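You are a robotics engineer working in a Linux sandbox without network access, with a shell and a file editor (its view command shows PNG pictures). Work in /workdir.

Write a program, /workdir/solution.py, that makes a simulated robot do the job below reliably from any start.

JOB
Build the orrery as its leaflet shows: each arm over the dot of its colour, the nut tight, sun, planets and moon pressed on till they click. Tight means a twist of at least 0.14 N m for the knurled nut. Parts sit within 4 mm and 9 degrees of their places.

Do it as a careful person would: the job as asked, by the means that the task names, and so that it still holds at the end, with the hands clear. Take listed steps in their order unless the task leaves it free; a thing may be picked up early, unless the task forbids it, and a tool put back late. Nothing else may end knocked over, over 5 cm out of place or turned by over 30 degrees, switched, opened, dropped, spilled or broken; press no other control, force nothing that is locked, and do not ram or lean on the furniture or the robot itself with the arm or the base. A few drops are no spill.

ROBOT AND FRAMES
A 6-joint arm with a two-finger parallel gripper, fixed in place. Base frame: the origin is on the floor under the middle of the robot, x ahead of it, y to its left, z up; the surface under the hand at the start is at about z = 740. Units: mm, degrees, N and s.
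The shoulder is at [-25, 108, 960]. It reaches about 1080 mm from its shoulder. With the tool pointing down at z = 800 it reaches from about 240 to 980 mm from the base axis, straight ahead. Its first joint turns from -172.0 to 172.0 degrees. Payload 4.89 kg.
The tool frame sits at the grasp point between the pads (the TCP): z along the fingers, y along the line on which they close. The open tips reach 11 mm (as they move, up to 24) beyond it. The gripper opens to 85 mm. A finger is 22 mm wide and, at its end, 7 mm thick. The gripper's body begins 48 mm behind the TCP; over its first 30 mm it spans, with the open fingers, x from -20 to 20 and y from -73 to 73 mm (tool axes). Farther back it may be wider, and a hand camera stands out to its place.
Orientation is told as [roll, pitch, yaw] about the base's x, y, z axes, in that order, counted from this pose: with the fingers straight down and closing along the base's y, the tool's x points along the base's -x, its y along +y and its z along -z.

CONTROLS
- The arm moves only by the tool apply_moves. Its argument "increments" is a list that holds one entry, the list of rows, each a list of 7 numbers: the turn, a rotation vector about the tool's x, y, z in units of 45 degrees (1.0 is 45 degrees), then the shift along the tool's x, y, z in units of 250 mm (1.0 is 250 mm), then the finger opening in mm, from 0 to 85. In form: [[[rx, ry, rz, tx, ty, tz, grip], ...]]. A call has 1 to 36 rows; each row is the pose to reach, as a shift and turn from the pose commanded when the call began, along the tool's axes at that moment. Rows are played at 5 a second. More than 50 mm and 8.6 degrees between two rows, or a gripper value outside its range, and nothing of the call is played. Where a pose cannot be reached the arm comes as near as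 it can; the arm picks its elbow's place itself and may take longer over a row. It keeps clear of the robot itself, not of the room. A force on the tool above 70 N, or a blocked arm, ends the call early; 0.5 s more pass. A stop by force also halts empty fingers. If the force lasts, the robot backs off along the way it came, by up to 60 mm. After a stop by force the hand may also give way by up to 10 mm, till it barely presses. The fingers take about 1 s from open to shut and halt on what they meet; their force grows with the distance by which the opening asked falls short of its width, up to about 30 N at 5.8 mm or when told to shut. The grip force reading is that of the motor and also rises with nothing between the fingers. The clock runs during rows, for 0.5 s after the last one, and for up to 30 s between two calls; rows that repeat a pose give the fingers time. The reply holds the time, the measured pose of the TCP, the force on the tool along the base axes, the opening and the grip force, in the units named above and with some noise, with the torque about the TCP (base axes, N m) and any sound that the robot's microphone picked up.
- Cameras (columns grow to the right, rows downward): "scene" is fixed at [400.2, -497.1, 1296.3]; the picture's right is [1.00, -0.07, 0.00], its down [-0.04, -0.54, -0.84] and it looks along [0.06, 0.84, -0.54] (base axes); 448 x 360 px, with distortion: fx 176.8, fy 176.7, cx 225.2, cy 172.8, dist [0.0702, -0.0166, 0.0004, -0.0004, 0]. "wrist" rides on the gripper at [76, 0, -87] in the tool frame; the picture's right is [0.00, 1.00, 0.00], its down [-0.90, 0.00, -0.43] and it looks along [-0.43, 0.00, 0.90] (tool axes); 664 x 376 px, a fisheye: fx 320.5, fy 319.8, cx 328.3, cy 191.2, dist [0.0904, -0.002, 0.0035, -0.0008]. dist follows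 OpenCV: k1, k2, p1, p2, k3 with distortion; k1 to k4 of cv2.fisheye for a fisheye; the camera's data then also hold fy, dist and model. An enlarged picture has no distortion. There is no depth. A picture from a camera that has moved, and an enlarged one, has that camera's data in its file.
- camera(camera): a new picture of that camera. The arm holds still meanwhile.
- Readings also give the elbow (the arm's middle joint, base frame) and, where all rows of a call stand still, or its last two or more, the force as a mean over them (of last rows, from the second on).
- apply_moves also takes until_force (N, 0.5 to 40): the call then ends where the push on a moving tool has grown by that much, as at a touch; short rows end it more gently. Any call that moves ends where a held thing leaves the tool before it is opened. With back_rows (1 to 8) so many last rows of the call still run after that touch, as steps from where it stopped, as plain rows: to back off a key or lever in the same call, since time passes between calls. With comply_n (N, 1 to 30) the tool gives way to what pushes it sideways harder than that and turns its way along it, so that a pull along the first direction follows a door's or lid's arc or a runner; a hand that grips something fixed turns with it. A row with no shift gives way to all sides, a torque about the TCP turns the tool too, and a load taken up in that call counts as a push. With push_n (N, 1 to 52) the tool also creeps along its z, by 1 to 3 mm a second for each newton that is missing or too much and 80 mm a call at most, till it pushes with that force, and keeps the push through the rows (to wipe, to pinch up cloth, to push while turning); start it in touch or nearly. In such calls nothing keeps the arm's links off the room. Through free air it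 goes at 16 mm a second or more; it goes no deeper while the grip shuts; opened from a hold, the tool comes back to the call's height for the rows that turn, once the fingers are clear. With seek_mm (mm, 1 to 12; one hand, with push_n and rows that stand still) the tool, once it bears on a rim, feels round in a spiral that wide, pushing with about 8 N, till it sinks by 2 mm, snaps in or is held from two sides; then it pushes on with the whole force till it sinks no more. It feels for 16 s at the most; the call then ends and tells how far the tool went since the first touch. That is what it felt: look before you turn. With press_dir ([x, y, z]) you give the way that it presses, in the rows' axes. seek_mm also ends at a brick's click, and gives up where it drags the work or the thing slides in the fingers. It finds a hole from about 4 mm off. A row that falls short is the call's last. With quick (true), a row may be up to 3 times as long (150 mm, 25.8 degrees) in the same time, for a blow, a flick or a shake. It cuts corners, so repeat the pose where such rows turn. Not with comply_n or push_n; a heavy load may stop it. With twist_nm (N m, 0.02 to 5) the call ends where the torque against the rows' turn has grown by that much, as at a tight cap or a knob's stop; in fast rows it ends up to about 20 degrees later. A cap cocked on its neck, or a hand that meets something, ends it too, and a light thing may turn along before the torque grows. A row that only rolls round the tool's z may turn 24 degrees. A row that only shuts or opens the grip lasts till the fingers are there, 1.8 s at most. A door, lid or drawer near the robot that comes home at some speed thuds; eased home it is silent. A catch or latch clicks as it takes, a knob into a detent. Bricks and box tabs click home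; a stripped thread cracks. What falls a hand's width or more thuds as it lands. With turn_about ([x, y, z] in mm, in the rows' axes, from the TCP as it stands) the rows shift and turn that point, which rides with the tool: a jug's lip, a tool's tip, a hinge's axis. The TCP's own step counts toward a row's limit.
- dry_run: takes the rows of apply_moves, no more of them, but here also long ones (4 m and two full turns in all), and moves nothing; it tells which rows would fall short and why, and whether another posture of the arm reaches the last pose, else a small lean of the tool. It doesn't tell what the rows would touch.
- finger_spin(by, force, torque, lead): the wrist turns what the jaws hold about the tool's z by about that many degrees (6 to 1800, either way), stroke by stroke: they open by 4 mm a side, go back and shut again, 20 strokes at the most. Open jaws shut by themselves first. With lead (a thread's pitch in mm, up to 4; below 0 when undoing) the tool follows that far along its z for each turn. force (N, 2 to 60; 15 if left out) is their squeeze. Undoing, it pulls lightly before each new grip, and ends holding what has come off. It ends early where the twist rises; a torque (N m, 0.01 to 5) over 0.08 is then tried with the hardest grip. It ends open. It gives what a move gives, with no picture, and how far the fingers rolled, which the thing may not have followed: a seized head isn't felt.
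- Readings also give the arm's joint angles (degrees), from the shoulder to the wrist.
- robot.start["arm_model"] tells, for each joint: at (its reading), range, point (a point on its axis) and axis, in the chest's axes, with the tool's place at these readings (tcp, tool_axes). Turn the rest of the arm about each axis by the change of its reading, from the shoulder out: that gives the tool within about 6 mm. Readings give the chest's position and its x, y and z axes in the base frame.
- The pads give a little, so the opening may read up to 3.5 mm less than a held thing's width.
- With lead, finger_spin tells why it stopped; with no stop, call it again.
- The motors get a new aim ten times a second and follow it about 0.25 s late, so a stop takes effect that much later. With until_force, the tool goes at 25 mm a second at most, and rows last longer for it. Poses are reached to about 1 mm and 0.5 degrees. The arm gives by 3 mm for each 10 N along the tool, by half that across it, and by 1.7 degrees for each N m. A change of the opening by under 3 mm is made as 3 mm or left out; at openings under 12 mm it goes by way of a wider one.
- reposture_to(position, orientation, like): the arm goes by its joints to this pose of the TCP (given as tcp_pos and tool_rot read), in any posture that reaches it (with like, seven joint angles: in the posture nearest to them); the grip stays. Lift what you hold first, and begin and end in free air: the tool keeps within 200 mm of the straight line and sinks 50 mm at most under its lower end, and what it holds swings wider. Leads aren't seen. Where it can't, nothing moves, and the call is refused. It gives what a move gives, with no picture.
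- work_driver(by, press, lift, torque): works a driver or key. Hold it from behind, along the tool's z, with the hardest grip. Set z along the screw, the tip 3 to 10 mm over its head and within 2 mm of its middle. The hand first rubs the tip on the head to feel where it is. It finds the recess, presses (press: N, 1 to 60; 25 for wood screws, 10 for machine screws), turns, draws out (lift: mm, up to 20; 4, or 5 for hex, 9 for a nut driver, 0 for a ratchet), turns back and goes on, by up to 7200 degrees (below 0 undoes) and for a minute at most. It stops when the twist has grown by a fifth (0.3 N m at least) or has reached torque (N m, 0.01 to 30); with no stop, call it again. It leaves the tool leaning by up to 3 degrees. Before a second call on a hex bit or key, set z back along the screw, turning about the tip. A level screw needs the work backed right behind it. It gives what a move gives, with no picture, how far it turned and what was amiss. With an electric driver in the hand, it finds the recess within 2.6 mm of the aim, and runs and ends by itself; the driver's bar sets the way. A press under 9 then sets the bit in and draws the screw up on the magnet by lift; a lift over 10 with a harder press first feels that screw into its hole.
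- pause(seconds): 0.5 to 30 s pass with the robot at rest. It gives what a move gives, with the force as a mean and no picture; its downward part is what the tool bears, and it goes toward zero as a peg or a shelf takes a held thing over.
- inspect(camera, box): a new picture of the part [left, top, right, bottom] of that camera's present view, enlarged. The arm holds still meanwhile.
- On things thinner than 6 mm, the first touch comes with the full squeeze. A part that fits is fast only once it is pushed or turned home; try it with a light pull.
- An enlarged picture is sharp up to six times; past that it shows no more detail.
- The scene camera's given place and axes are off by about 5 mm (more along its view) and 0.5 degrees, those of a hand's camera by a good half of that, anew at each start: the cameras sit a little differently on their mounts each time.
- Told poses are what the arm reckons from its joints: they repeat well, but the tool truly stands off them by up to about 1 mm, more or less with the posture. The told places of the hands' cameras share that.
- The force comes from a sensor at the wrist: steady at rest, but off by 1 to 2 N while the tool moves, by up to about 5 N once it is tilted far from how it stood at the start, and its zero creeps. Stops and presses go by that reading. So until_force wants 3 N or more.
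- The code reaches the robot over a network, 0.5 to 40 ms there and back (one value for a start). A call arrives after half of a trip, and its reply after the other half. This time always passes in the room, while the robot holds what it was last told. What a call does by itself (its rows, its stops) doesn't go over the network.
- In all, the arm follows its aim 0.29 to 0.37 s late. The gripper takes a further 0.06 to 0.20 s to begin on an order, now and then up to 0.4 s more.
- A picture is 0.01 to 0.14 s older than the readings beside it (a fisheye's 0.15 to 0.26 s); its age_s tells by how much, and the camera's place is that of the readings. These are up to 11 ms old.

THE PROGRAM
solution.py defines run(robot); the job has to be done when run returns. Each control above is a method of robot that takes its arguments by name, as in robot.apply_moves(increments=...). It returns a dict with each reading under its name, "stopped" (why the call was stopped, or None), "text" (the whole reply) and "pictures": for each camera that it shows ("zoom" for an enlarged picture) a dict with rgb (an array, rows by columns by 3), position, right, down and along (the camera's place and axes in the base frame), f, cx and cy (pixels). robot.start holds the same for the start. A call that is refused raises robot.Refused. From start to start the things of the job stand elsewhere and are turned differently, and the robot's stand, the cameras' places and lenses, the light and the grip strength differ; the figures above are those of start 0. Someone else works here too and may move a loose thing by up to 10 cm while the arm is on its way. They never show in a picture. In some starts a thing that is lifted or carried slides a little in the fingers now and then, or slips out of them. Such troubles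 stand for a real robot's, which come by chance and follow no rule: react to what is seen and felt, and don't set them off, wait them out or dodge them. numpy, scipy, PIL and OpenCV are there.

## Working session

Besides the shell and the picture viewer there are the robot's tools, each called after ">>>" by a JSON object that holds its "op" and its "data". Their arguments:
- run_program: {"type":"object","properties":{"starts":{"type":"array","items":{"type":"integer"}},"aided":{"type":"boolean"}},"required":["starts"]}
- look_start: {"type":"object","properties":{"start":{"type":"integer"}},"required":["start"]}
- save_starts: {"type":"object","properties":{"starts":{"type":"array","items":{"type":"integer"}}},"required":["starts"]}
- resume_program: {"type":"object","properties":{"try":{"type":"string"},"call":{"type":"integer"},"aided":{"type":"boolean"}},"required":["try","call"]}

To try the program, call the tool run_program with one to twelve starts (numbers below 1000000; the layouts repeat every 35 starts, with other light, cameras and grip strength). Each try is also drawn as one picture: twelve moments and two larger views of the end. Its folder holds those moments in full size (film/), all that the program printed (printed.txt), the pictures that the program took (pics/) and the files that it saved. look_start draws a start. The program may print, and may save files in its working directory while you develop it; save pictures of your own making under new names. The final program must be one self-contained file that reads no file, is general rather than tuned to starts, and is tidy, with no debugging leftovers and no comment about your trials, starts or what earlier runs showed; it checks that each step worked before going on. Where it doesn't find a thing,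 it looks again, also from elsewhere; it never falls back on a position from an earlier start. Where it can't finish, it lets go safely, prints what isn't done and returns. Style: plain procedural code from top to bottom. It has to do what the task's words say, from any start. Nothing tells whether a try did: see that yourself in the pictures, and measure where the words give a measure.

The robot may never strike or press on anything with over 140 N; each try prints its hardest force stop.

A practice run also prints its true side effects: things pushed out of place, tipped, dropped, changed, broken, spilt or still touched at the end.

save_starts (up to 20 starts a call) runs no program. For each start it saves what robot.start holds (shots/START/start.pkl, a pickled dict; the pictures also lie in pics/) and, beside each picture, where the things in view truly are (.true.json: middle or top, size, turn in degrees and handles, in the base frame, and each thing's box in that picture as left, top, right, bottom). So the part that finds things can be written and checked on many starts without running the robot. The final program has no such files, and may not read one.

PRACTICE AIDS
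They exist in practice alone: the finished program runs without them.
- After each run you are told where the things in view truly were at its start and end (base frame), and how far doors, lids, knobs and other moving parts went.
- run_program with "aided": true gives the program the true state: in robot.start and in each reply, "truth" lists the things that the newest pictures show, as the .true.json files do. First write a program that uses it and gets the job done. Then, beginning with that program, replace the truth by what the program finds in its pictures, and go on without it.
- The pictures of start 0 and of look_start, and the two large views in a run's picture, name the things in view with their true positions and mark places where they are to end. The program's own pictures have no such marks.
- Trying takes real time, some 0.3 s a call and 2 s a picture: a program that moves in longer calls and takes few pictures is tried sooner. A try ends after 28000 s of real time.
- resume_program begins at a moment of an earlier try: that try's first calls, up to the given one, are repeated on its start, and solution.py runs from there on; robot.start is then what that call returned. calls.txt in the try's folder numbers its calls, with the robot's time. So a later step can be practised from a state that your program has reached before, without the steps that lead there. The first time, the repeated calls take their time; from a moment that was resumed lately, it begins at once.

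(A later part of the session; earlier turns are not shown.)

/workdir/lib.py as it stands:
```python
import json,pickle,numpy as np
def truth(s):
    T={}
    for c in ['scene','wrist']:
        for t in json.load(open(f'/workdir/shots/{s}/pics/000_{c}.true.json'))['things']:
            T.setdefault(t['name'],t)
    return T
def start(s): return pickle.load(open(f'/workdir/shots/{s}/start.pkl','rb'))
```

```bash
cd /workdir && cat src/h_map.py src/i_move.py src/j_find.py
```

```text
# ---------------------------------------------------------------- what stands in the way
# Maps hold, for each cell of the table, the height of what stands there, or 0.

CELL, MAP_CELLS = 2.0, 720
LEVELS = np.array([0, 4, 9, 14, 20, 26, 33, 41, 50, 60, 72, 86, 100, 115, 130, 150, 180, 220, 260, 300.0])
BASE_SHAPE = np.vstack([drum(78, TABLE, DIAL), drum(20, DIAL, SEAT), drum(3, SEAT, THREAD_TOP)])


def cells(points):
    index = np.clip(((points[..., :2] - state.corner) / CELL + 0.5).astype(int), 0, MAP_CELLS - 1)
    return index[..., 1], index[..., 0]


def cells_behind(view, labels):
    """For each level and cell, the label of the pixel that lies in line with it."""
    pixels = project(view, level_grid(view.eye[:2] - 900, 900, CELL, TABLE)).astype(np.float32)
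    flat = cv2.remap(labels.astype(np.uint8), pixels, None, cv2.INTER_NEAREST)
    covered = []
    for scale in (view.eye[2] - TABLE) / (view.eye[2] - TABLE - LEVELS):
        offset = ((state.corner - view.eye[:2]) * scale + 900) / CELL
        covered.append(cv2.warpAffine(flat, np.c_[np.eye(2) * scale, offset], (MAP_CELLS, MAP_CELLS),
                                      flags=cv2.INTER_NEAREST | cv2.WARP_INVERSE_MAP))
    return np.array(covered)


def map_clutter(views):
    """Maps the bare table, and how high things may stand: as high as few views see past them to the table or a board."""
    state.corner = state.base[:2] - MAP_CELLS * CELL / 2
    empty, seen = 0, 0
    for view in views:
        tint, clear = tints(view), cv2.dilate(finger_mask(view), disc(6)) == 0
        table = (length(tint[..., :2]) < 0.085) & (tint[..., 2] > -0.75) & (tint[..., 2] < 0.42)
        board = (length((tint[..., :2] - [-0.06, -0.18]) / [0.2, 0.135]) < 1) & (tint[..., 2] > -0.8)
        table = cv2.morphologyEx(table.astype(np.uint8), cv2.MORPH_OPEN, disc(view.focal[0] / 90))
        board = cv2.morphologyEx(board.astype(np.uint8), cv2.MORPH_OPEN, disc(view.focal[0] / 45))
        behind = cells_behind(view, clear * (1 + np.where(table, 2, board)))
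        empty = empty + (behind >= np.where(LEVELS < 14, 3, 2)[:, None, None]).astype(np.uint8)
        seen = seen + (behind > 0).astype(np.uint8)
    solid = empty < np.where(LEVELS < 14, 0.2, 0.4)[:, None, None] * seen
    heights = LEVELS[np.cumprod(solid[:-1], 0).sum(0)].astype(np.float32)
    heights = np.minimum(heights, 150 + CELL * cv2.distanceTransform((heights > 50).astype(np.uint8), cv2.DIST_L2, 3))
    heights = np.maximum(heights, cv2.morphologyEx(heights * (heights > 50), cv2.MORPH_CLOSE, disc(5)))
    state.clutter = (TABLE + heights) * (heights > 0)
    state.table = empty[0] > 0.4 * seen[0]
    forget_clutter(BASE_SHAPE + at_height(state.base, 0))


def forget_clutter(points):
    """Takes a thing whose place is known off the map of the clutter."""
    under = np.zeros(state.clutter.shape, np.uint8)
    under[cells(points)] = 1
    under = cv2.dilate(under, disc(2)) > 0
    state.clutter[under], state.table[under] = 0, True


def height_map(without=None, built=()):
    """The clutter, the base and the parts, but for one; those in built are taken as mounted."""
    heights = state.clutter.copy()
    clouds = [BASE_SHAPE + at_height(state.base, 0)]
    for part in state.parts.values():
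        if part is not without and (part.mounted or part.name in built):
            clouds.append(cloud(part, *mounted_pose(part)))
        elif part is not without and part is not state.held and part.at is not None:
            clouds.append(cloud(part, part.at, part.axes))
    points = np.vstack(clouds)
    np.maximum.at(heights, cells(points), points[:, 2])
    return heights


def widened(heights, margin):
    grown = cv2.dilate(heights, disc(margin / CELL))
    return grown + 0.7 * margin * (grown > 0)


def link_heights(heights):
    """A map of how low the middle line of the arm's links may pass."""
    coarse = np.maximum(cv2.dilate(heights, np.ones((4, 4)))[2::4, 2::4], TABLE)
    low = np.max([cv2.dilate(coarse, disc(out / CELL / 4)) + up for out, up in ((24, 62), (40, 50), (48, 40), (56, 25), (64, 5))], 0)
    return low.repeat(4, 0).repeat(4, 1)


def obstacles(without=None, built=()):
    """Height maps for the links and, with ever wider margins, for the hand."""
    heights = height_map(without, built)
    return Record(links=link_heights(heights), touch=np.maximum(widened(heights, 1.5), TABLE + 0.9),
                  near=[widened(heights, margin) for margin in (4.0, 8.0, 16.0)])


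def box_points(low, high, step):
    counts = (np.subtract(high, low) / step).astype(int) + 2
    points = np.stack(np.meshgrid(*map(np.linspace, low, high, counts)), -1).reshape(-1, 3)
    return points[np.any((points == low) | (points == high), 1)]


@lru_cache
def hand_shape(*widths):
    """Points on the hand in its own axes, with the fingers at each of these openings."""
    half = [box_points(low, high, 4.0 if i < 2 else 7.0) for width in widths for i, (low, high) in enumerate(hand_boxes(width))]
    half += [box_points([-22, 0, -88], [22, 56 + max(widths) / 4, -48], 7.0),
             box_points([40, 0, -124], [103, 17, -80], 7.0), box_points([-61, 0, -124], [-38, 18, -80], 7.0)]
    half = np.vstack(half)
    return np.vstack([half, half * [1, -1, 1], drum(43, -200, -86)[::5]])


def link_depth(links, p, R):
    """How far the wrist and forearm dip into a map of link heights."""
    chain = posture(p, R).chain
    points = np.linspace(chain[:-1], chain[1:], 20)
    return (links[cells(points)] - points[..., 2]).max()


def crowding(maps, p, R, body, care=1.0):
    """How near the arm and the points of body (in the tool's axes) come to things; 10 or more is a touch."""
    points = p + body @ R.T
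    where, cost = cells(points), (max(link_depth(maps.links, p, R), 0.0) / 3) ** 2
    for weight, heights in zip((10.0, 3.0 * care, care, 0.4 * care), [maps.touch] + maps.near):
        depth = np.clip(heights[where] - points[:, 2], 0, 40)
        cost += weight * (min(depth.max() * 3, 1) + depth.sum() / 2000)
    return cost


def free_spots(part, room):
    """Places of bare table with room for a part, well within reach and clear of the finished orrery, the nearest first."""
    orrery = np.vstack([cloud(other, *mounted_pose(other)) for other in state.parts.values()])
    taken = np.zeros(state.clutter.shape, np.uint8)
    taken[cells(orrery)] = 1
    bare = state.table & (height_map(part) == 0) & (cv2.dilate(taken, disc(45 / CELL)) == 0)
    free = CELL * cv2.distanceTransform(bare.astype(np.uint8), cv2.DIST_L2, 5)[::6, ::6]
    grid = level_grid(state.corner, MAP_CELLS, CELL, TABLE)[::6, ::6]
    reach, aside = length((grid - state.arm.origin)[..., :2]), length(grid[..., :2] - state.base[:2])
    points = grid[(free > room) & (reach > 400) & (reach < 860) & (aside > 170) & (aside < 450)]
    spots = []
    while len(points) and len(spots) < 30:
        spots.append(points[(length(points[:, :2] - part.at[:2]) + length(points[:, :2] - state.base[:2])).argmin()])
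        points = points[length(points - spots[-1]) > 40]
    return spots


# ---------------------------------------------------------------- moving about
# A hold is the pose of a held part in the tool's axes.

def held_pose():
    return state.p + state.R @ state.hold[0], state.R @ state.hold[1]


def pose_for(hold, at, axes):
    """The tool's pose that gives a part, held so, this pose."""
    R = axes @ hold[1].T
    return at - R @ hold[0], R


def within_reach(p, R):
    """Whether the tool can come down to a pose from above."""
    return reachable(p, R, 10) and reachable(at_height(p, max(p[2] + 50, TABLE + 170)), R, 6)


def cruising_heights():
    """A map of how low the hand may pass. It leaves room for things that have been moved since they were seen."""
    spread = 270 if any(part.mounted for part in state.parts.values() if part.kind == "arm") else 130
    floor = np.full(state.clutter.shape, TABLE + 105, np.float32)
    row, column = cells(state.base)
    cv2.circle(floor, (int(column), int(row)), int(spread / CELL), float(THREAD_TOP + 12), -1)
    return np.maximum(widened(height_map(), 22), floor)


def way_over(heights, body, p0, R0, p1, R1):
    """Poses that take body over a map from one pose to another, or to straight above it."""
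    poses, links = straight_way(p0, R0, at_height(p1, p0[2]), R1, 32), link_heights(height_map()) + 15
    z = np.array([p[2] + (heights[cells(points)] - points[:, 2]).max() for p, R in poses for points in [p + body @ R.T]])
    for _ in range(2):
        z += [np.clip(link_depth(links, at_height(p, height), R), 0, 40) for (p, R), height in zip(poses, z)]
    z[0], z[-1] = max(z[0], p0[2]), max(z[-1], p1[2])
    z = np.minimum(np.maximum.accumulate(z), np.maximum.accumulate(z[::-1])[::-1])
    rows = np.arange(len(z))
    z = (z - 30 * np.abs(rows - rows[:, None])).max(1)
    way = straight_way(p0, R0, at_height(p0, z[0]), R0, 25)[1:] if z[0] > p0[2] + 0.5 else []
    way += [(at_height(p, height), R) for (p, R), height in zip(poses[1:], z[1:])]
    return way


def fly(p, R):
    """Takes the hand over all that is in the way to a pose, or to straight above it."""
    heights, body = cruising_heights(), hand_shape(round(state.width), round(state.width if state.held else state.grip))
    if state.held:
        body = np.vstack([body, cloud(state.held, *state.hold)])
    way = way_over(heights, body, *state.aim, p, R)
    if not all(reachable(*pose, 1) for pose in way):
        pan = pan_of((p + state.p) / 2)
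        way = way_over(heights, body, *state.aim, at_height(state.arm.origin + heading(pan) * 620, 960), tool_frame(pan))
        way += way_over(heights, body, *way[-1], p, R)
        if not all(reachable(*pose, 1) for pose in way):
            raise Trouble("the arm cannot get there")
    if not follow(way):
        raise Trouble("the arm was stopped on its way")


def approach(p, R):
    """Flies to above a pose and comes down to it, stopping at a touch."""
    fly(p, R)
    if length(state.p - p) > 1.6:
        move(p, R, step=10, until_force=5)
    if length(state.p - p) > 2.5:
        raise Trouble("the hand met something on its way down")


def go_to_see(point, distance, yaw, lean, raised):
    """Takes the camera to the view of a point that is nearest to the one asked and within reach."""
    for aside in (0, 25, -25, 50, -50, 90, -90):
        for slant in (lean, 0, -12, -24, 12, 24):
            pose = viewing_pose(point, distance, yaw + aside, slant, raised)
            if reachable(*pose, 15):
                return approach(*pose)
    raise Trouble("the camera cannot get there")


# ---------------------------------------------------------------- finding things

SURVEY_HEIGHT = TABLE + 380.0


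def survey_pose(pan, outer=False):
    radius, spin, lean = (800, 150, 22) if outer else (420, 0, 5)
    R = tool_frame(pan + spin, lean)
    return at_height(state.arm.origin + heading(pan) * radius, SURVEY_HEIGHT + 90) - R @ state.lens.eye, R


def rise_to_survey():
    """Takes the hand up, drawing it in first where it is far out."""
    if not reachable(at_height(state.p, SURVEY_HEIGHT), state.R):
        pan = pan_of(state.p)
        fly(at_height(state.arm.origin + heading(pan) * 600, 960), tool_frame(pan))
    move(at_height(state.p, max(state.p[2], SURVEY_HEIGHT)))


def calibrate(place):
    """Looks at the dial from several sides for its place and the camera's mount. Tells whether the views agree."""
    point, views, places = at_height(place, DIAL), [], []
    for yaw, lean, distance, raised in ((0, -5, 400, 0), (-110, 0, 290, 0), (0, -5, 290, 0), (110, 0, 290, 0), (60, 0, 300, 20)):
        pose = viewing_pose(point, distance, pan_of(point) + yaw, lean, raised)
        if reachable(*pose) and move(*pose):
            views.append(close_view(point, 80))
            place, quality = fit_dial(views[-1], place, 12)
            places.append(place)
            if quality < 0.5:
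                return False
    place, mount, error = fit_mount(views, places)
    print('calibrate', place, mount, error) #dbg
    if error < 0.35:
        state.base, state.mount, state.dots = place, mount, read_dots(views, place)
    return error < 0.35


def find_base():
    rise_to_survey()
    first = pan_of(state.p)
    for offset in (0, 0, 30, 60, 20, -20, -50, -80, -40, 0):
        move(*survey_pose(np.clip(first + offset, -120, 120)))
        view = wide_view()
        place = spot_dial(view, on_level(view, view.centre, DIAL), 480)
        if place is not None:
            pixels = project(view, np.vstack([circle(at_height(place, TABLE), r)[:, :3] for r in (110, 140, 170, 200)]))
            state.wood = np.median(sample(log_colours(view), pixels)[shown(view, pixels)], 0)
            if calibrate(place):
                return
            rise_to_survey()
    raise Trouble("the orrery's base is not to be seen")


def check_base(view):
    """Takes the base's place from a close view of its dial; if it is not there, looks for it round about."""
    place, quality = fit_dial(view, state.base, 3)
    note('dial', [view], lambda v: dial_outline(place), quality, place - state.base) #dbg
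    if quality > 0.4:
        state.base = place
        return
    middle = at_height(state.base, DIAL)
    for yaw, distance in ((0, 400), (70, 400), (-70, 450)):
        go_to_see(middle, distance, pan_of(middle) + yaw, 10, 8)
        place = spot_dial(close_view(middle, 190), middle, 140)
        if place is not None:
            point = at_height(place, DIAL)
            go_to_see(point, 320, pan_of(point), 0, 15)
            view = close_view(point, 75)
            place, quality = fit_dial(view, place, 4)
            if quality > 0.4:
                place[2] += turn_of_dial(view, place)
                state.base = place
                forget_clutter(BASE_SHAPE + at_height(place, 0))
                raise Trouble("the base has been moved")
    raise Trouble("the base is not where it was")


def turn_of_dial(view, place):
    """The multiple of 60 degrees to add to a dial's yaw for its dots to have their colours."""
    costs = dot_costs([view], place)
    return 60.0 * np.argmin([sum(costs[(k + round(state.dots[colour] / 60)) % 6][i] for i, colour in enumerate(ARMS))
                             for k in range(6)])


def likely_places(part):
    """Where the survey may show a part, the likeliest first. Places amid tall things count less."""
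    low = state.table | ((state.clutter > 0) & (state.clutter < TABLE + 20))
    low = cv2.dilate(low.astype(np.uint8), disc((part.width / 2 + 9) / CELL))
    found = sightings(state.survey, part, state.base, 580)
    for sighting in found:
        sighting.score *= 1.0 if low[cells(sighting.at)] else 0.3
    return sorted((one for one in found if one.score > 0.15), key=lambda sighting: -sighting.score)


def survey():
    """Pictures the whole table from above, maps it and notes roughly where the loose parts are."""
    rise_to_survey()
    pan, wide, state.survey = pan_of(at_height(state.base, DIAL)) + wrapped(6.0 * state.surveys, 17), [], []
    state.surveys += 1
    for outer, offsets in ((False, (44, 22, 0, -22, -44)), (True, (-30, -15, 0, 15, 30))):
        for offset in offsets:
            move(*survey_pose(pan + offset, outer))
            wide.append(wide_view())
            state.survey.append(as_view(state.robot.inspect(camera="wrist", box=[158, 0, 498, 340])["pictures"]["zoom"]))
    map_clutter(wide + state.survey)
    loose = [part for part in state.parts.values() if not part.mounted]
    for part in loose:
        part.at = None
    for part in loose:
        for sighting in likely_places(part)[:1]:
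            if sighting.score > 0.35:
                part.at, part.axes = sighting.at, turn(UP, sighting.yaw)
        print('survey', part.name, part.at) #dbg
    for part in state.parts.values():
        if part.mounted or (part.at is not None and part.kind != "sphere"):
            forget_clutter(cloud(part, part.at, part.axes))
    move(*survey_pose(pan))


def look_at(point, radius, without=None):
    """Enlarged pictures of a place from two sides that nothing hides it from."""
    maps, options, views = obstacles(without), [], []
    for yaw in pan_of(point) + np.arange(-135, 136, 22.5):
        for lean in (0, 10, -12, -24):
            for farther in (0, 70):
                p, R = viewing_pose(point, 250 + 0.7 * radius + farther, yaw, lean)
                if within_reach(p, R):
                    sight = unit(camera_at(p, R).eye - point)
                    ray = point + sight * np.arange(16, 200, 4.0)[:, None]
                    hidden = (maps.near[0][cells(ray)] > ray[:, 2]).sum()
                    cost = 3 * crowding(maps, p, R, hand_shape(round(state.grip))) + min(hidden, 6) + 0.03 * abs(lean) + farther / 100
                    options.append(Record(pose=(p, R), sight=sight, cost=cost, roll=posture(p, R).joints[5]))
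    while options and len(views) < 2:
        roll = posture(*state.aim).joints[5]
        best = min(options, key=lambda option: option.cost + abs(option.roll - roll) / 300)
        approach(*best.pose)
        views.append(close_view(point, radius))
        for option in options:
            option.cost += 0.3 * max(0.0, 34 - angle_between(option.sight, best.sight))
    return views


def look_for(part, at, axes):
    """Looks closely for a part near this pose, and notes its pose if it is there."""
    out = part.reach / 2 if part.kind == "arm" else 0.0
    middle, radius = at + axes[:, 0] * out, 50 + 0.8 * out
    views = look_at(at_height(middle, max(at[2], TABLE) + 6), radius, part)
    for sighting in sightings(views, part, middle, radius)[:2] if views else []:
        fit = fit_sphere(views, part, sighting.at) if part.kind == "sphere" else fit_ring(views, part, sighting.at, sighting.yaw)
        note(part.name, views, lambda v: part_outline(part, fit[0], fit[1], v.eye), fit[2], fit[0], angle_between(fit[1][:, 2], UP)) #dbg
        if fit[2] > 0.58:
            part.at, part.axes = fit[:2]
            forget_clutter(cloud(part, part.at, part.axes))
            return True
    note(part.name + ' not there', views, None, at) #dbg
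    return False


def locate(part):
    """Finds a loose part: where it was last seen, round about there, or anywhere on the table."""
    if part.at is not None:
        last = part.at
        if look_for(part, last, part.axes):
            return
        part.at, last = None, at_height(last, TABLE + 10)
        radius = 170 + 0.5 * getattr(part, "reach", 0)
        views = look_at(last, radius)
        if views and any(look_for(part, one.at, turn(UP, one.yaw)) for one in sightings(views, part, last, radius)[:2]):
            return
    for fresh in (False, True):
        if fresh:
            survey()
            part.at = None
        if any(look_for(part, one.at, turn(UP, one.yaw)) for one in likely_places(part)[:2 + 2 * fresh]):
            return
    raise Trouble(f"the {part.name} is not to be seen")


def see_held():
    """Measures from a picture how the held part sits in the fingers."""
    part = state.held
    at, axes = held_pose()
    view = close_view(at + axes[:, 2] * (part.height if part.kind != "sphere" else -3), 33)
    aside = unit(np.cross(at - view.eye, state.R[:, 1]))
    starts = [(at + aside * shift, turn(state.R[:, 1], angle) @ axes)
              for shift in np.arange(-10, 10.1, 1.0) for angle in (0, -10, 10, -20, 20, -30, 30)]
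    scores = edge_score(view, np.array([part_outline(part, *start, view.eye) for start in starts]), 5.0)
    fits = [fit_part([view], part, *start, [3, 0.5, 3, 4, 12, 6], frame=state.R) for start in ((at, axes), starts[scores.argmax()])]
    at, axes, quality = fits[int(fits[1][2] > fits[0][2] + 0.05)]
    note('held', [view], lambda v: part_outline(part, at, axes, v.eye), quality, state.R.T @ (at - held_pose()[0]), Rotation.from_matrix(state.R.T @ axes @ state.hold[1].T).as_rotvec(degrees=True)) #dbg
    if quality < 0.45:
        raise Trouble(f"the {part.name} does not sit in the fingers as it should")
    state.hold = state.R.T @ (at - state.p), state.R.T @ axes
```

```bash
cd /workdir && cat src/k_grip.py src/l_mount.py src/y_begin.py main.py devlog.py
```

```text
# ---------------------------------------------------------------- taking and setting down
# A grasp has the tool's pose, the width between the pads, the least it may come to, the opening beforehand, and a cost.

def ring_grasp(part, at, yaw, lean):
    """An arm is taken by the hub with one finger over its bar, the gear and the nut by the rim."""
    R, slope = tool_frame(yaw, lean), np.radians(abs(lean))
    offset = 7.0 if (part.kind == "gear" and lean) or (part.kind == "arm" and abs(lean) > 30) else 0.0
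    tips = 5.2 + 2.5 * np.tan(slope) + offset / 12 if part.kind == "arm" else 2.0 + (11 - offset) * np.sin(slope)
    p = at_height(at, rest_level(at[2]) + tips) + R[:, 0] * np.sign(lean) * offset - R[:, 2] * tip_reach(part.width)
    return Record(p=p, R=R, width=part.width, least=part.width, cost=abs(lean) / 40)


def ball_grasp(part, at, axes, yaw, lean, inset=11.0):
    """The pads on the ball, at most inset from their lower long edge, with the fingers just clear of the ground."""
    R, cos, sin = tool_frame(yaw, lean), np.cos(np.radians(lean)), abs(np.sin(np.radians(lean)))
    room = at[2] - rest_level(cloud(part, at, axes)[:, 2].min()) - 1.3
    inset = min(inset, room / (cos + sin)) if lean else inset
    deep = min((room - inset * sin) / cos, 0.8 * part.radius, 8.0)
    p = at + R[:, 2] * (deep - tip_reach(part.width)) + R[:, 0] * np.copysign(11 - inset, lean)
    return Record(p=p, R=R, width=part.width, least=part.width, cost=abs(lean) / 40 + max(0.0, 4 - min(deep, inset)))


def loose_grasp(part, at, axes, yaw, lean, inset):
    """A grasp round a lying sphere and whatever of its sleeve comes between the pads. It may turn as they shut."""
    grasp = ball_grasp(part, at, axes, yaw, lean, inset)
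    x, y, _ = ((cloud(part, at, axes) - grasp.p) @ grasp.R).T
    low, high = min(y[np.abs(x) < 12].min(), -part.radius), max(y[np.abs(x) < 12].max(), part.radius)
    grasp.p = grasp.p + grasp.R @ [0, (low + high) / 2, tip_reach(grasp.width) - tip_reach(min(high - low, grasp.width))]
    grasp.width, grasp.least = high - low, 2 * part.radius
    grasp.cost += min(abs(wrapped(yaw - bearing(axes[:, 2]), 180)) / 15, 3.5) + 0.5 * (inset != 11)
    return grasp


def tilt_of(axes):
    return angle_between(axes[:, 2], UP)


def next_tilt(axes):
    """The tilt to which a lying sphere can be turned in one go: upright, or on its side if it is upside down."""
    return 75.0 if tilt_of(axes) > 120 else 0.0


def rest_level(z):
    """The height of what a thing rests on, given its lowest point as measured."""
    return TABLE if z < TABLE + 2.5 else z


def firm_grasps(part, at, axes):
    """The grasps that are good for mounting an upright part."""
    if part.kind == "arm":
        return [ring_grasp(part, at, bearing(axes[:, 0]) + side, lean) for side in (90, -90) for lean in (0, 12, -12, 24, -24)]
    if part.kind == "sphere":
        return [ball_grasp(part, at, axes, yaw, lean) for yaw in range(0, 360, 15) for lean in (0, 18, -18, -32, -42)]
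    return [ring_grasp(part, at, yaw, lean) for yaw in range(0, 360, 15) for lean in (0, 18, -18, -32)]


def all_grasps(part, at, axes):
    """The grasps that are good for moving a part to another place. Those askew of an arm's bar reach farther out."""
    grasps = []
    if part.kind == "arm":
        for askew in (-28, -20, -12, -5, 5, 12, 20, 28):
            for side, lean in ((90, 35), (90, -35), (-90, 35), (-90, -35)):
                grasps.append(ring_grasp(part, at, bearing(axes[:, 0]) + side + askew, lean))
                grasps[-1].cost += 4 + abs(askew) / 2
    if part.kind != "sphere" or not 20 < tilt_of(axes) < 160:
        return grasps + firm_grasps(part, at, axes)
    return [loose_grasp(part, at, axes, bearing(axes[:, 2]) + off, lean, inset) for off in range(0, 360, 15)
            for lean, inset in ((0, 11), (0, 5), (0, 17), (15, 11), (-15, 11), (30, 11), (-30, 11), (45, 11), (-42, 11))]


def leaning_grasps(part, at, axes):
    """Grasps of a lying sphere from which the hand can turn it to its next tilt without meeting the table."""
    grasps = []
    for yaw in range(0, 360, 30) if tilt_of(axes) > 168 else [bearing(axes[:, 2])]:
        for final in (38, 30, 45):
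            lean = tilt_of(axes) - next_tilt(axes) - final
            grasps.append(ball_grasp(part, at, axes, yaw, lean))
            grasps[-1].cost += abs(final - 38) / 20 - abs(lean) / 40
    return grasps


def best_grasp(part, grasps, maps, more_cost=None):
    """The grasp that is freest of other things, or None if none is within reach."""
    rated = []
    for grasp in grasps:
        if within_reach(grasp.p, grasp.R):
            grasp.cost += 5 * sum(length(p - grasp.p) < 15 and angle_between(R[:, 0], grasp.R[:, 0]) < 25 for p, R in part.failed)
            costs = {spare: crowding(maps, grasp.p, grasp.R, hand_shape(round(grasp.width), round(grasp.width + spare))) + fee
                     for spare, fee in ((11, 0.0), (6, 1.2))}
            spare = min(costs, key=costs.get)
            grasp.opening, grasp.cost = max(grasp.width + spare, 15), grasp.cost + costs[spare]
            rated.append(grasp)
    best = None
    for grasp in sorted(rated, key=lambda one: one.cost):
        if best is None or grasp.cost < best.cost:
            grasp.cost += more_cost(grasp) if more_cost else 0.0
            best = grasp if best is None or grasp.cost < best.cost else best
    return best if best and best.cost < np.inf else None


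def take(part, grasp):
    print('take', part.name, 'cost %.1f lean %.0f' % (grasp.cost, angle_between(grasp.R[:, 2], -UP)), grasp.opening, grasp.p) #dbg
    part.failed.append((grasp.p, grasp.R))
    state.grip = grasp.opening
    approach(grasp.p, grasp.R)
    set_grip(0)
    print('width', state.width, grasp.width) #dbg
    if not grasp.least - 4.5 < state.width < grasp.width + 3.0:
        set_grip(grasp.opening)
        raise Trouble(f"the fingers did not close on the {part.name}")
    part.failed.pop()
    state.held, state.hold = part, (state.R.T @ (part.at - state.p), state.R.T @ part.axes)
    move(state.p + UP * 20, step=7)


def let_go():
    part = state.held
    part.at, part.axes = held_pose()
    state.held = None
    set_grip(state.width + 12)


def on_table(part, spot, axes):
    """Where a part with these axes is when it rests on a spot of the table."""
    return at_height(spot, TABLE - cloud(part, np.zeros(3), axes)[:, 2].min())


def resting_axes(tilt):
    """The held part's axes, turned the least way to this tilt."""
    axes = held_pose()[1]
    hinge = np.cross(axes[:, 2], UP) if tilt_of(axes) < 160 else -state.R[:, 1]
    return turn(hinge, tilt_of(axes) - tilt) @ axes


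def plan_setting_down(part, tilt, next_cost):
    """A free spot and a turn in which to set the held part down, so that it is easy to take next."""
    maps, axes, best = obstacles(part), resting_axes(tilt), Record(cost=np.inf)
    body = np.vstack([hand_shape(round(state.width), round(state.width + 12)), cloud(part, *state.hold)[::3]])
    roll = posture(*state.aim).joints[5]
    for i, spot in enumerate(free_spots(part, 42 if part.kind == "sphere" else 55)):
        for yaw in range(0, 360, 20):
            turned = turn(UP, yaw) @ axes
            at = on_table(part, spot, turned)
            p, R = pose_for(state.hold, at, turned)
            if within_reach(p, R):
                cost = 0.06 * i + abs(posture(p, R).joints[5] - roll) / 500 + crowding(maps, p + UP * 2, R, body)
                if cost < best.cost:
                    cost += next_cost(at, turned)
                    best = Record(cost=cost, at=at, axes=turned) if cost < best.cost else best
        if best.cost < 0.06 * i + 0.8:
            break
    if best.cost == np.inf:
        raise Trouble(f"there is no room to set the {part.name} down")
    print('set down', part.name, 'cost %.1f' % best.cost, best.at) #dbg
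    return best


def set_down(tilt, next_cost=lambda at, axes: 0.0):
    """Sets the held part on a free spot of the table, with this tilt, and lets go of it."""
    part = state.held
    plan = plan_setting_down(part, tilt, next_cost)
    approach(*pose_for(state.hold, plan.at + UP * 22, plan.axes))
    if not tilt:
        see_held()
    axes = held_pose()[1]
    p, R = pose_for(state.hold, plan.at, swing(axes[:, 2], plan.axes[:, 2]) @ axes)
    if not reachable(p, R) or crowding(obstacles(part), p + UP * 2, R, hand_shape(round(state.width)), 0) > 3:
        p, R = pose_for(state.hold, on_table(part, plan.at, axes), axes)
    move(p + UP * 14, R)
    if move(p - UP * 8, R, step=2, until_force=3):
        state.table[cells(plan.at)] = False
        raise Trouble("the table was not felt under the part")
    print('touch', state.p - p) #dbg
    if state.p[2] > p[2] + (10 if tilt else 6):
        raise Trouble("something stands where the part was to be set down")
    let_go()


# ---------------------------------------------------------------- getting a part ready

def before(part):
    """The names of the parts that are mounted before this one."""
    names = list(state.parts)
    return names[:names.index(part.name)]


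def plan_mounting(part, hold, maps):
    """The axes in which a part, held so, is best mounted, with the cost of that."""
    at, axes = mounted_pose(part)
    at = at + UP * GEAR_DROP * (part.kind == "gear")
    body, best = hand_shape(round(part.width), round(part.width + 10)), Record(cost=np.inf)
    for yaw in range(0, 360, {"arm": 360, "gear": 60}.get(part.kind, 20)):
        p, R = pose_for(hold, at, turn(UP, yaw) @ axes)
        roll = posture(p, R).joints[5]
        if reachable(p, R, 15) and reachable(at_height(p, TABLE + 215), R, 6) and (part.kind == "arm" or abs(roll) < 120):
            cost = crowding(maps, p, R, body, 0.15) + abs(roll) / 1000
            best = Record(cost=cost, axes=turn(UP, yaw) @ axes) if cost < best.cost else best
    return best


def mounting_grasp(part, at, axes, maps):
    """The best grasp in which a part can be both taken and mounted."""
    grasps = [grasp for grasp in firm_grasps(part, at, axes) if part.kind != "nut" or grasp.R[2, 2] < -0.999]
    return best_grasp(part, grasps, maps, lambda grasp: plan_mounting(part, (grasp.R.T @ (at - grasp.p), grasp.R.T @ axes), maps).cost)


def is_lying(part, axes):
    return part.kind == "sphere" and tilt_of(axes) > 20


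def next_grasp(part, at, axes, maps):
    """The grasp that brings a part on: to stand it up if it lies, else to mount it."""
    if is_lying(part, axes):
        return best_grasp(part, leaning_grasps(part, at, axes), maps[0])
    return mounting_grasp(part, at, axes, maps[1])


def cost_of(grasp):
    return grasp.cost if grasp else 1000.0


def make_ready(part, dearest=np.inf):
    """Stands a part up and moves it into the clear as needed. Gives the grasp in which to mount it."""
    for moves in range(6):
        locate(part)
        maps = obstacles(part), obstacles(part, before(part))
        grasp, lying = next_grasp(part, part.at, part.axes, maps), is_lying(part, part.axes)
        easy = best_grasp(part, all_grasps(part, part.at, part.axes), maps[0]) if cost_of(grasp) > 4.5 else None
        print('ready?', part.name, 'lying' * bool(lying), '%.1f %.1f' % (cost_of(grasp), cost_of(easy))) #dbg
        if min(cost_of(grasp), cost_of(easy)) > dearest:
            raise Trouble("it is hemmed in, so others go first")
        if cost_of(easy) + 2.5 < cost_of(grasp) and moves < 3:
            take(part, easy)
            set_down(tilt_of(part.axes) if lying else 0.0,
                     lambda at, axes: 0.0 if part.kind == "sphere" and not lying else cost_of(next_grasp(part, at, axes, maps)))
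        elif grasp is None:
            break
        elif lying:
            take(part, grasp)
            set_down(next_tilt(part.axes))
        else:
            return grasp
    raise Trouble(f"there is no way to take the {part.name} for mounting")


def make_room(part):
    """Moves a ring away now if the parts mounted before it will leave no room to take it."""
    if part.at is None or cost_of(mounting_grasp(part, part.at, part.axes, obstacles(part, before(part)))) > 4.5:
        make_ready(part)


# ---------------------------------------------------------------- mounting

GEAR_DROP, THREAD_PITCH = 40.0, 1.0


def mounted_axes(part):
    """The axes in which the held part is to go on the orrery."""
    plan = plan_mounting(part, state.hold, obstacles(part))
    print('mount plan', part.name, plan.cost) #dbg
    if plan.cost > 30:
        raise Trouble(f"there is no room to mount the {part.name} as it is held")
    return plan.axes


def line_up_ring(part):
    """Brings the held ring over the column. Gives the tool's pose for any height of the ring's underside."""
    axes = mounted_axes(part)
    R = pose_for(state.hold, part.at, axes)[1]
    lean = np.degrees(np.arcsin(R[2, 0]))
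    dial = at_height(state.base, DIAL)
    go_to_see(dial, 315, bearing(R[:, 1]) - 90, lean, 18)
    yaw = state.base[2]
    check_base(close_view(dial, 72))
    axes = turn(UP, state.base[2] - yaw) @ axes
    approach(*pose_for(state.hold, at_height(state.base, THREAD_TOP + 14), axes))
    see_held()
    view = close_view(dial, 72)
    place, quality = fit_dial(view, state.base, 1)
    note('dial again', [view], lambda v: dial_outline(place), quality, place - state.base) #dbg
    if quality < 0.3:
        raise Trouble("the base is no longer under the hand")
    return lambda z: pose_for(state.hold, at_height(state.base, z), axes)


def mount_ring(part):
    """Slides the gear or an arm down the hexagonal column."""
    take(part, make_ready(part))
    pose_at = line_up_ring(part)
    move(*pose_at(THREAD_TOP + 8))
    if not move(*pose_at(HEX_TOP + 3), step=5, until_force=6):
        raise Trouble(f"the {part.name} did not go over the thread")
    goal = part.seat + GEAR_DROP * (part.kind == "gear")
    for wiggle in (0, 3, -3, 6, -6):
        if wiggle:
            at, axes = held_pose()
            move(*pose_for(state.hold, at_height(state.base, HEX_TOP + 2), turn(UP, wiggle) @ pose_at(0)[1] @ state.hold[1]), step=3)
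        stand(5, push_n=6, comply_n=2, press_dir=-UP)
        print('enter', held_pose()[0][2] - HEX_TOP, state.force) #dbg
        if held_pose()[0][2] < HEX_TOP - 4:
            break
    else:
        raise Trouble(f"the {part.name} did not go on the column")
    if part.kind == "gear":
        move(at_height(state.p, state.p[2] + goal - held_pose()[0][2]), step=4, comply_n=2)
    for push in (8, 8, 15) * (part.kind == "arm"):
        stand(int(np.clip((held_pose()[0][2] - goal) / 3 + 6, 6, 34)), push_n=push, comply_n=2, press_dir=-UP)
        print('push', held_pose()[0][2] - goal, state.force) #dbg
        if held_pose()[0][2] < goal + 1.5:
            break
    if held_pose()[0][2] > goal + 4:
        raise Trouble(f"the {part.name} stuck on the column")
    if held_pose()[0][2] < goal - 5:
        raise Trouble(f"the {part.name} found no seat")
    let_go()
    part.mounted, (part.at, part.axes) = True, mounted_pose(part)


def mount_nut(part):
    """Sets the nut on the thread and turns it till it is tight."""
    take(part, make_ready(part))
    pose_at = line_up_ring(part)
    move(*pose_at(THREAD_TOP + 4))
    stand(12, push_n=5, comply_n=2)
    print('nut', held_pose()[0][2], state.force) #dbg
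    if held_pose()[0][2] > THREAD_TOP - 4:
        stand(10, push_n=8, seek_mm=3)
        print('nut seek', held_pose()[0][2], state.reply['text'][-200:]) #dbg
    if held_pose()[0][2] > THREAD_TOP - 4:
        raise Trouble("the nut did not go on the thread")
    p, R = state.p, state.R
    lowest, state.held = pose_at(part.seat + 2)[0][2], None
    for turns in range(2, 18, 2):
        spin(720, torque=0.22)
        print('spin', held_pose()[0][2], state.reply['stopped']) #dbg
        if state.reply["stopped"]:
            break
        move(at_height(p, max(p[2] - turns, lowest)), R)
    tight = "torque" in (state.reply["stopped"] or "")
    top, quality = measure_pin(state.parts["sun"], R)
    if not tight or (turns < 6 and (quality < 0.5 or top[2] > THREAD_TOP + 1.5)):
        take_nut_off(part, p, R)
        raise Trouble("the nut did not come tight on the arms")
    part.mounted, (part.at, part.axes) = True, mounted_pose(part)


def spin(degrees, **options):
    take_readings(state.robot.finger_spin(by=degrees, force=20, lead=np.sign(degrees) * THREAD_PITCH, **options))
    state.grip = state.width


def take_nut_off(part, p, R):
    """Unscrews the nut, with the hand about this pose, till it is held."""
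    approach(p, R)
    for _ in range(6):
        spin(-720)
        print('undo', held_pose()[0][2], state.reply['stopped'], state.width) #dbg
        if state.width < part.width + 2:
            state.held, state.grip = part, 0.0
            move(state.p + UP * 25, step=5)
            return
        move(p, R)


def pin_outline(part, top, eye):
    if part.name == "sun":
        return placed(top_outline(state.parts["nut"]), top - UP * (THREAD_TOP - state.parts["nut"].seat), np.eye(3))
    collar = circle(top - UP * PIN_LENGTH, 6.0)
    return np.vstack([collar, rod_sides(top - UP * 1.5, top - UP * 6, 2.0, eye, 6), circle(top, 1.35, count=12)])


def measure_pin(part, R):
    """The top of a sphere's pin, seen from either side of this orientation of the tool, and how well it is seen."""
    top, views = pin_place(part), []
    for side in (45, -45):
        go_to_see(top, 190, bearing(R[:, 1]) - 90 + side, min(np.degrees(np.arcsin(R[2, 0])), 0), 6)
        views.append(close_view(top - UP * 6, 28))
    top = top + best_shift(views[0], pin_outline(part, top, views[0].eye), 8)[0]
    top, quality = fit_outline(views, lambda x, view: pin_outline(part, x, view.eye), top, (2.0, 1.2, 0.6, 0.3))
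    note('pin', views, lambda v: pin_outline(part, top, v.eye), quality, top - pin_place(part)) #dbg
    return top, quality


def find_pin(part, R):
    top, quality = measure_pin(part, R)
    if quality < 0.5:
        dial = at_height(state.base, DIAL)
        go_to_see(dial, 340, pan_of(dial), 0, 15)
        check_base(close_view(dial, 72))
        raise Trouble(f"the pin for the {part.name} is not where it should be")
    return top


def work_onto_pin(part, top):
    """Slides the held sphere down its pin, rocking it so that it cannot stay cocked."""
    def depth():
        return top[2] - (held_pose()[0][2] - part.stem)

    stand(6, push_n=5, comply_n=2, press_dir=-UP)
    print('on pin', held_pose()[0] - UP * part.stem - top, state.force, state.heard) #dbg
    if depth() < 1.5:
        stand(10, push_n=8, seek_mm=2, press_dir=-UP)
        print('seek', held_pose()[0] - UP * part.stem - top, state.reply['text'][-200:]) #dbg
    if depth() < 1.5 or depth() > PIN_LENGTH + 9:
        raise Trouble(f"the {part.name} did not go on its pin")
    if "snap" not in state.heard:
        p, R = state.aim
        pivot = held_pose()[0] - UP * (part.stem - 3)
        rocks = [turn(heading(720 * share), 3.0 * np.sin(np.pi * share)) @ turn(UP, 10 * np.sin(2 * np.pi * share))
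                 for share in np.linspace(0, 1, 25)[1:]]
        play([(pivot + rock @ (p - pivot), rock @ R) for rock in rocks], push_n=6, press_dir=-UP)
        print('rocked', held_pose()[0] - UP * part.stem - top, state.force, state.heard) #dbg


def press_home(part):
    """Presses on the ball with the shut fingertips till it clicks."""
    R = state.R if state.R[2, 2] < -0.99 else swing(state.R[:, 2], -UP) @ state.R
    p = part.at + UP * part.radius - R[:, 2] * tip_reach(0)
    move(at_height(state.p, p[2] + 16))
    move(p + UP * 16, R)
    set_grip(0)
    move(p - UP * 6, R, step=3, until_force=4)
    for push in (14, 20, 26, 33, 41, 50):
        stand(6, push_n=push, comply_n=2, press_dir=-UP)
        print('press', push, state.p - p, state.force, state.heard, angle_between(state.R[:, 2], R[:, 2]), state.width) #dbg
        if "snap" in state.heard:
            break
    move(at_height(state.p, p[2] + 20), step=8)


def mount_sphere(part):
    """Puts a sphere on its pin and presses it on till it clicks."""
    take(part, make_ready(part))
    R = pose_for(state.hold, part.at, mounted_axes(part))[1]
    top = find_pin(part, R)
    approach(*pose_for(state.hold, top + UP * (part.stem + 15), R @ state.hold[1]))
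    see_held()
    axes = swing(held_pose()[1][:, 2], UP) @ held_pose()[1]
    move(*pose_for(state.hold, top + UP * (part.stem + 3), axes))
    state.heard = ""
    work_onto_pin(part, top)
    let_go()
    if "snap" not in state.heard:
        press_home(part)
    if "snap" not in state.heard:
        raise Trouble(f"the {part.name} did not click")
    part.mounted, (part.at, part.axes) = True, mounted_pose(part)


# ---------------------------------------------------------------- the job

def begin(robot):
    state.robot, state.mount, state.held, state.heard = robot, np.zeros(6), None, ""
    take_readings(robot.start)
    state.grip = min(85.0, state.width)
    state.arm, state.lens = read_arm_model(robot.start), read_camera(robot.start)
    state.parts, state.surveys = make_parts(), 0


def free_hand():
    """After a mishap: sets down what is held, and opens the fingers."""
    for _ in range(2):
        try:
            if state.held:
                set_down(tilt_of(state.held.axes) if is_lying(state.held, state.held.axes) else 0.0)
        except Trouble as trouble:
            print(f"Setting down: {trouble}.")
    if state.held:
        let_go()
    if state.grip < 20:
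        move(state.p + UP * 15)
        set_grip(25)


def attempt(step, part, tries):
    """Does a step with a part, again if it goes wrong. Tells whether it is done."""
    for _ in range(tries):
        try:
            step(part)
            return True
        except (Trouble, state.robot.Refused) as trouble:
            print(f"{part.name.capitalize()}: {trouble}.")
            free_hand()
    return False


def build():
    find_base()
    survey()
    checkpoint() #dbg
    spheres = [part for part in state.parts.values() if part.kind == "sphere"]
    rings = [part for part in state.parts.values() if part.kind != "sphere"]
    awkward = [part for part in reversed(spheres) if not attempt(lambda one: make_ready(one, 10), part, 1)]
    for part in awkward:
        attempt(make_ready, part, 3)
    for part in rings[1:]:
        attempt(make_room, part, 3)
    for part in rings:
        if not attempt(mount_nut if part.kind == "nut" else mount_ring, part, 5):
            return
    checkpoint() #dbg
    for part in spheres:
        attempt(mount_sphere, part, 5)


def run(robot):
    robot = Spy(robot) #dbg
    begin(robot)
    try:
        build()
    except (Trouble, robot.Refused) as trouble:
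        print(f"Stopped: {trouble}.")
    rise_to_survey()
    missing = [name for name, part in state.parts.items() if not part.mounted]
    print("Not mounted: " + ", ".join(missing) + "." if missing else "The orrery is built.")
import time, builtins
np.set_printoptions(precision=1,suppress=True,linewidth=200)
LOGF=open('log.txt','w')
def print(*a):
    n=getattr(getattr(state,'robot',None),'n',0)
    s=' '.join(('%.2f'%x if isinstance(x,float) else str(x)) for x in a)
    LOGF.write(f'{n} {s}\n'); LOGF.flush()
    if s[:1].isupper() or s[:2]=='!!': builtins.print(n,s)
class Spy:
    def __init__(s,r): s.r=r; s.n=0; s.start=r.start; s.Refused=r.Refused
    def __getattr__(s,k):
        f=getattr(s.r,k)
        def g(**a):
            x=f(**a); s.n+=1
            if isinstance(x,dict):
                if x.get('stopped') and 'as much as was asked' not in x['stopped'] and 'torque asked' not in x['stopped']: print('!!' if 'seek_mm' not in a else 'stop',x['stopped'][:150],x['tcp_pos'],x['grip_width'])
                if x.get('heard'): print('heard' if x['heard']=='snap' else '!! heard',x['heard'])
                if 'out of reach' in x.get('text',''): print('!! out of reach',x['tcp_pos'])
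            return x
        return g
def note(tag,views,outline,*a):
    print('see',tag,*a)
    ims=[]
    for v in views:
        im=v.rgb.copy()
        if outline:
            o=outline(v)
            for u in project(v,o[o[:,6]>0,:3]):
                if np.all(np.abs(u)<5000): cv2.circle(im,(int(u[0]*16),int(u[1]*16)),28,(0,255,255),-1,cv2.LINE_AA,4)
        ims.append(cv2.resize(im,(500,500),interpolation=cv2.INTER_AREA))
    if ims: cv2.imwrite(f"n{state.robot.n:04d}_{tag.replace(' ','_')}.jpg",np.hstack(ims)[:,:,::-1])
def checkpoint():
    import pickle
    pickle.dump({k:v for k,v in vars(state).items() if k not in ('robot','survey','reply')},open(f'ck{state.robot.n}.pkl','wb'))
```

```bash
cd /workdir && cat dev.py t_cal.py; ls runs; ls runs/022_start1 runs/022_start1/pics | head -40
```

```text
import glob,pickle,numpy as np,cv2,sys,time
np.set_printoptions(precision=2,suppress=True,linewidth=200)
from lib import *
for f in sorted(glob.glob('/workdir/src/[a-y]_*.py')): exec(compile(open(f).read(),f,'exec'))
def note(*a): pass
class Stub:
    def __init__(s,n): s.start=start(n%35)
def load(path):
    n=int(path.split('start')[1].split('/')[0].split('_')[0]); begin(Stub(n))
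    T,L=pickle.load(open(path+'/log.pkl','rb')); V={}
    for e in L:
        state.p,state.R,state.width=e['p'],e['R'],e['width']
        v=as_view(dict(e['told'],rgb=cv2.imdecode(e['png'],1))); V.setdefault(e['tag'],[]).append(v)
    return T,V
def sheet(ims,cols,out='/tmp/m.png',sc=1.0):
    ims=[cv2.resize(np.ascontiguousarray(i if i.ndim==3 else np.dstack([i]*3)).astype(np.uint8),None,fx=sc,fy=sc,interpolation=cv2.INTER_AREA) for i in ims]
    h=max(i.shape[0] for i in ims);w=max(i.shape[1] for i in ims)
    ims=[cv2.copyMakeBorder(i,0,h-i.shape[0],0,w-i.shape[1],0) for i in ims]
    while len(ims)%cols: ims.append(ims[0]*0)
    cv2.imwrite(out,np.vstack([np.hstack(ims[i:i+cols]) for i in range(0,len(ims),cols)])[:,:,::-1])
def dots(im,uv,col=(0,255,255),r=1):
    for u in np.reshape(uv,(-1,2)):
        if np.all(np.abs(u)<5000): cv2.circle(im,(int(round(u[0]*16)),int(round(u[1]*16))),int(r*16),col,-1,cv2.LINE_AA,4)
    return im
TN={'gear':'gear wheel','nut':'knurled nut','sun':'yellow sun','moon':'white moon'}
def true_pose(T,part):
    t=T.get(TN.get(part.name,part.name))
    if t is None: return None
    c=np.array(t['centre'],float)
    if part.kind=='sphere':
        a=heading(t['yaw']+90)*np.sin(np.radians(t['tilt']))-UP*np.cos(np.radians(t['tilt']))
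        return c-a*4.7,swing(UP,-a) if t['tilt']>0 else np.eye(3)
    if part.kind=='arm': c=c-heading(t['yaw'])*(t['size'][0]/2-13)
    return at_height(c,t['foot_top_z'][0]),turn(UP,t['yaw'])
def wood_of(v,b):
    uv=project(v,np.vstack([circle(at_height(b,TABLE),r)[:,:3] for r in (110,140,170,200)]))
    return np.median(sample(log_colours(v),uv)[shown(v,uv)],0)
import json
def pic(path):
    d=json.load(open(path[:-4]+'.json')); d['rgb']=cv2.imread(path)[:,:,::-1].copy()
    for k in ('position','right','down','along'): d[k]=np.array(d[k],float)
    v=as_view(d); v.fingers=np.zeros(d['rgb'].shape[:2],np.uint8); return v
from dev import *
import os
for n,w,z in ((1,3,6),(11,3,6),(22,16,18),(0,3,6),(13,3,6)):
    begin(Stub(n)); T=truth(n); b=T['orrery base']
    v=pic(f'runs/022_start{n}/pics/{w:03d}_wrist.png')
    if not os.path.exists(f'runs/022_start{n}/pics/{z:03d}_zoom.png'): continue
    u=pic(f'runs/022_start{n}/pics/{z:03d}_zoom.png')
    place=spot_dial(v,on_level(v,v.centre,DIAL),480)
    print(n,b['centre'],b['yaw']%60,place)
    if place is None: continue
    print(' shift',best_shift(u,dial_outline(place),12,1.0),fit_dial(u,place,12), fit_dial(u,np.r_[b['centre'][:2],b['yaw']],12))
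002_start1
004_start0
005_start0
006_start0
007_start0
008_start0
009_start0
010_start0
010_start1
010_start10
010_start11
010_start2
010_start3
010_start4
010_start5
010_start6
010_start7
010_start8
010_start9
011_start0
011_start13
011_start2
011_start24
011_start3
011_start7
012_start3
013_start3
014_start3
015_start3
016_start3
017_start3
018_start3
019_start0
019_start13
019_start2
020_start2
021_start2
022_start0
022_start1
022_start11
022_start13
022_start2
022_start22
022_start24
022_start6
runs/022_start1:
calls.txt
film
film.png
log.txt
pics
printed.txt
solution.py

runs/022_start1/pics:
000_scene.json
000_scene.png
000_wrist.json
000_wrist.png
003_wrist.json
003_wrist.png
006_zoom.json
006_zoom.png
009_wrist.json
009_wrist.png
012_zoom.json
012_zoom.png
016_wrist.json
016_wrist.png
018_wrist.json
018_wrist.png
021_wrist.json
021_wrist.png
023_wrist.json
023_wrist.png
026_wrist.json
026_wrist.png
028_zoom.json
028_zoom.png
032_wrist.json
032_wrist.png
034_wrist.json
034_wrist.png
037_zoom.json
037_zoom.png
```

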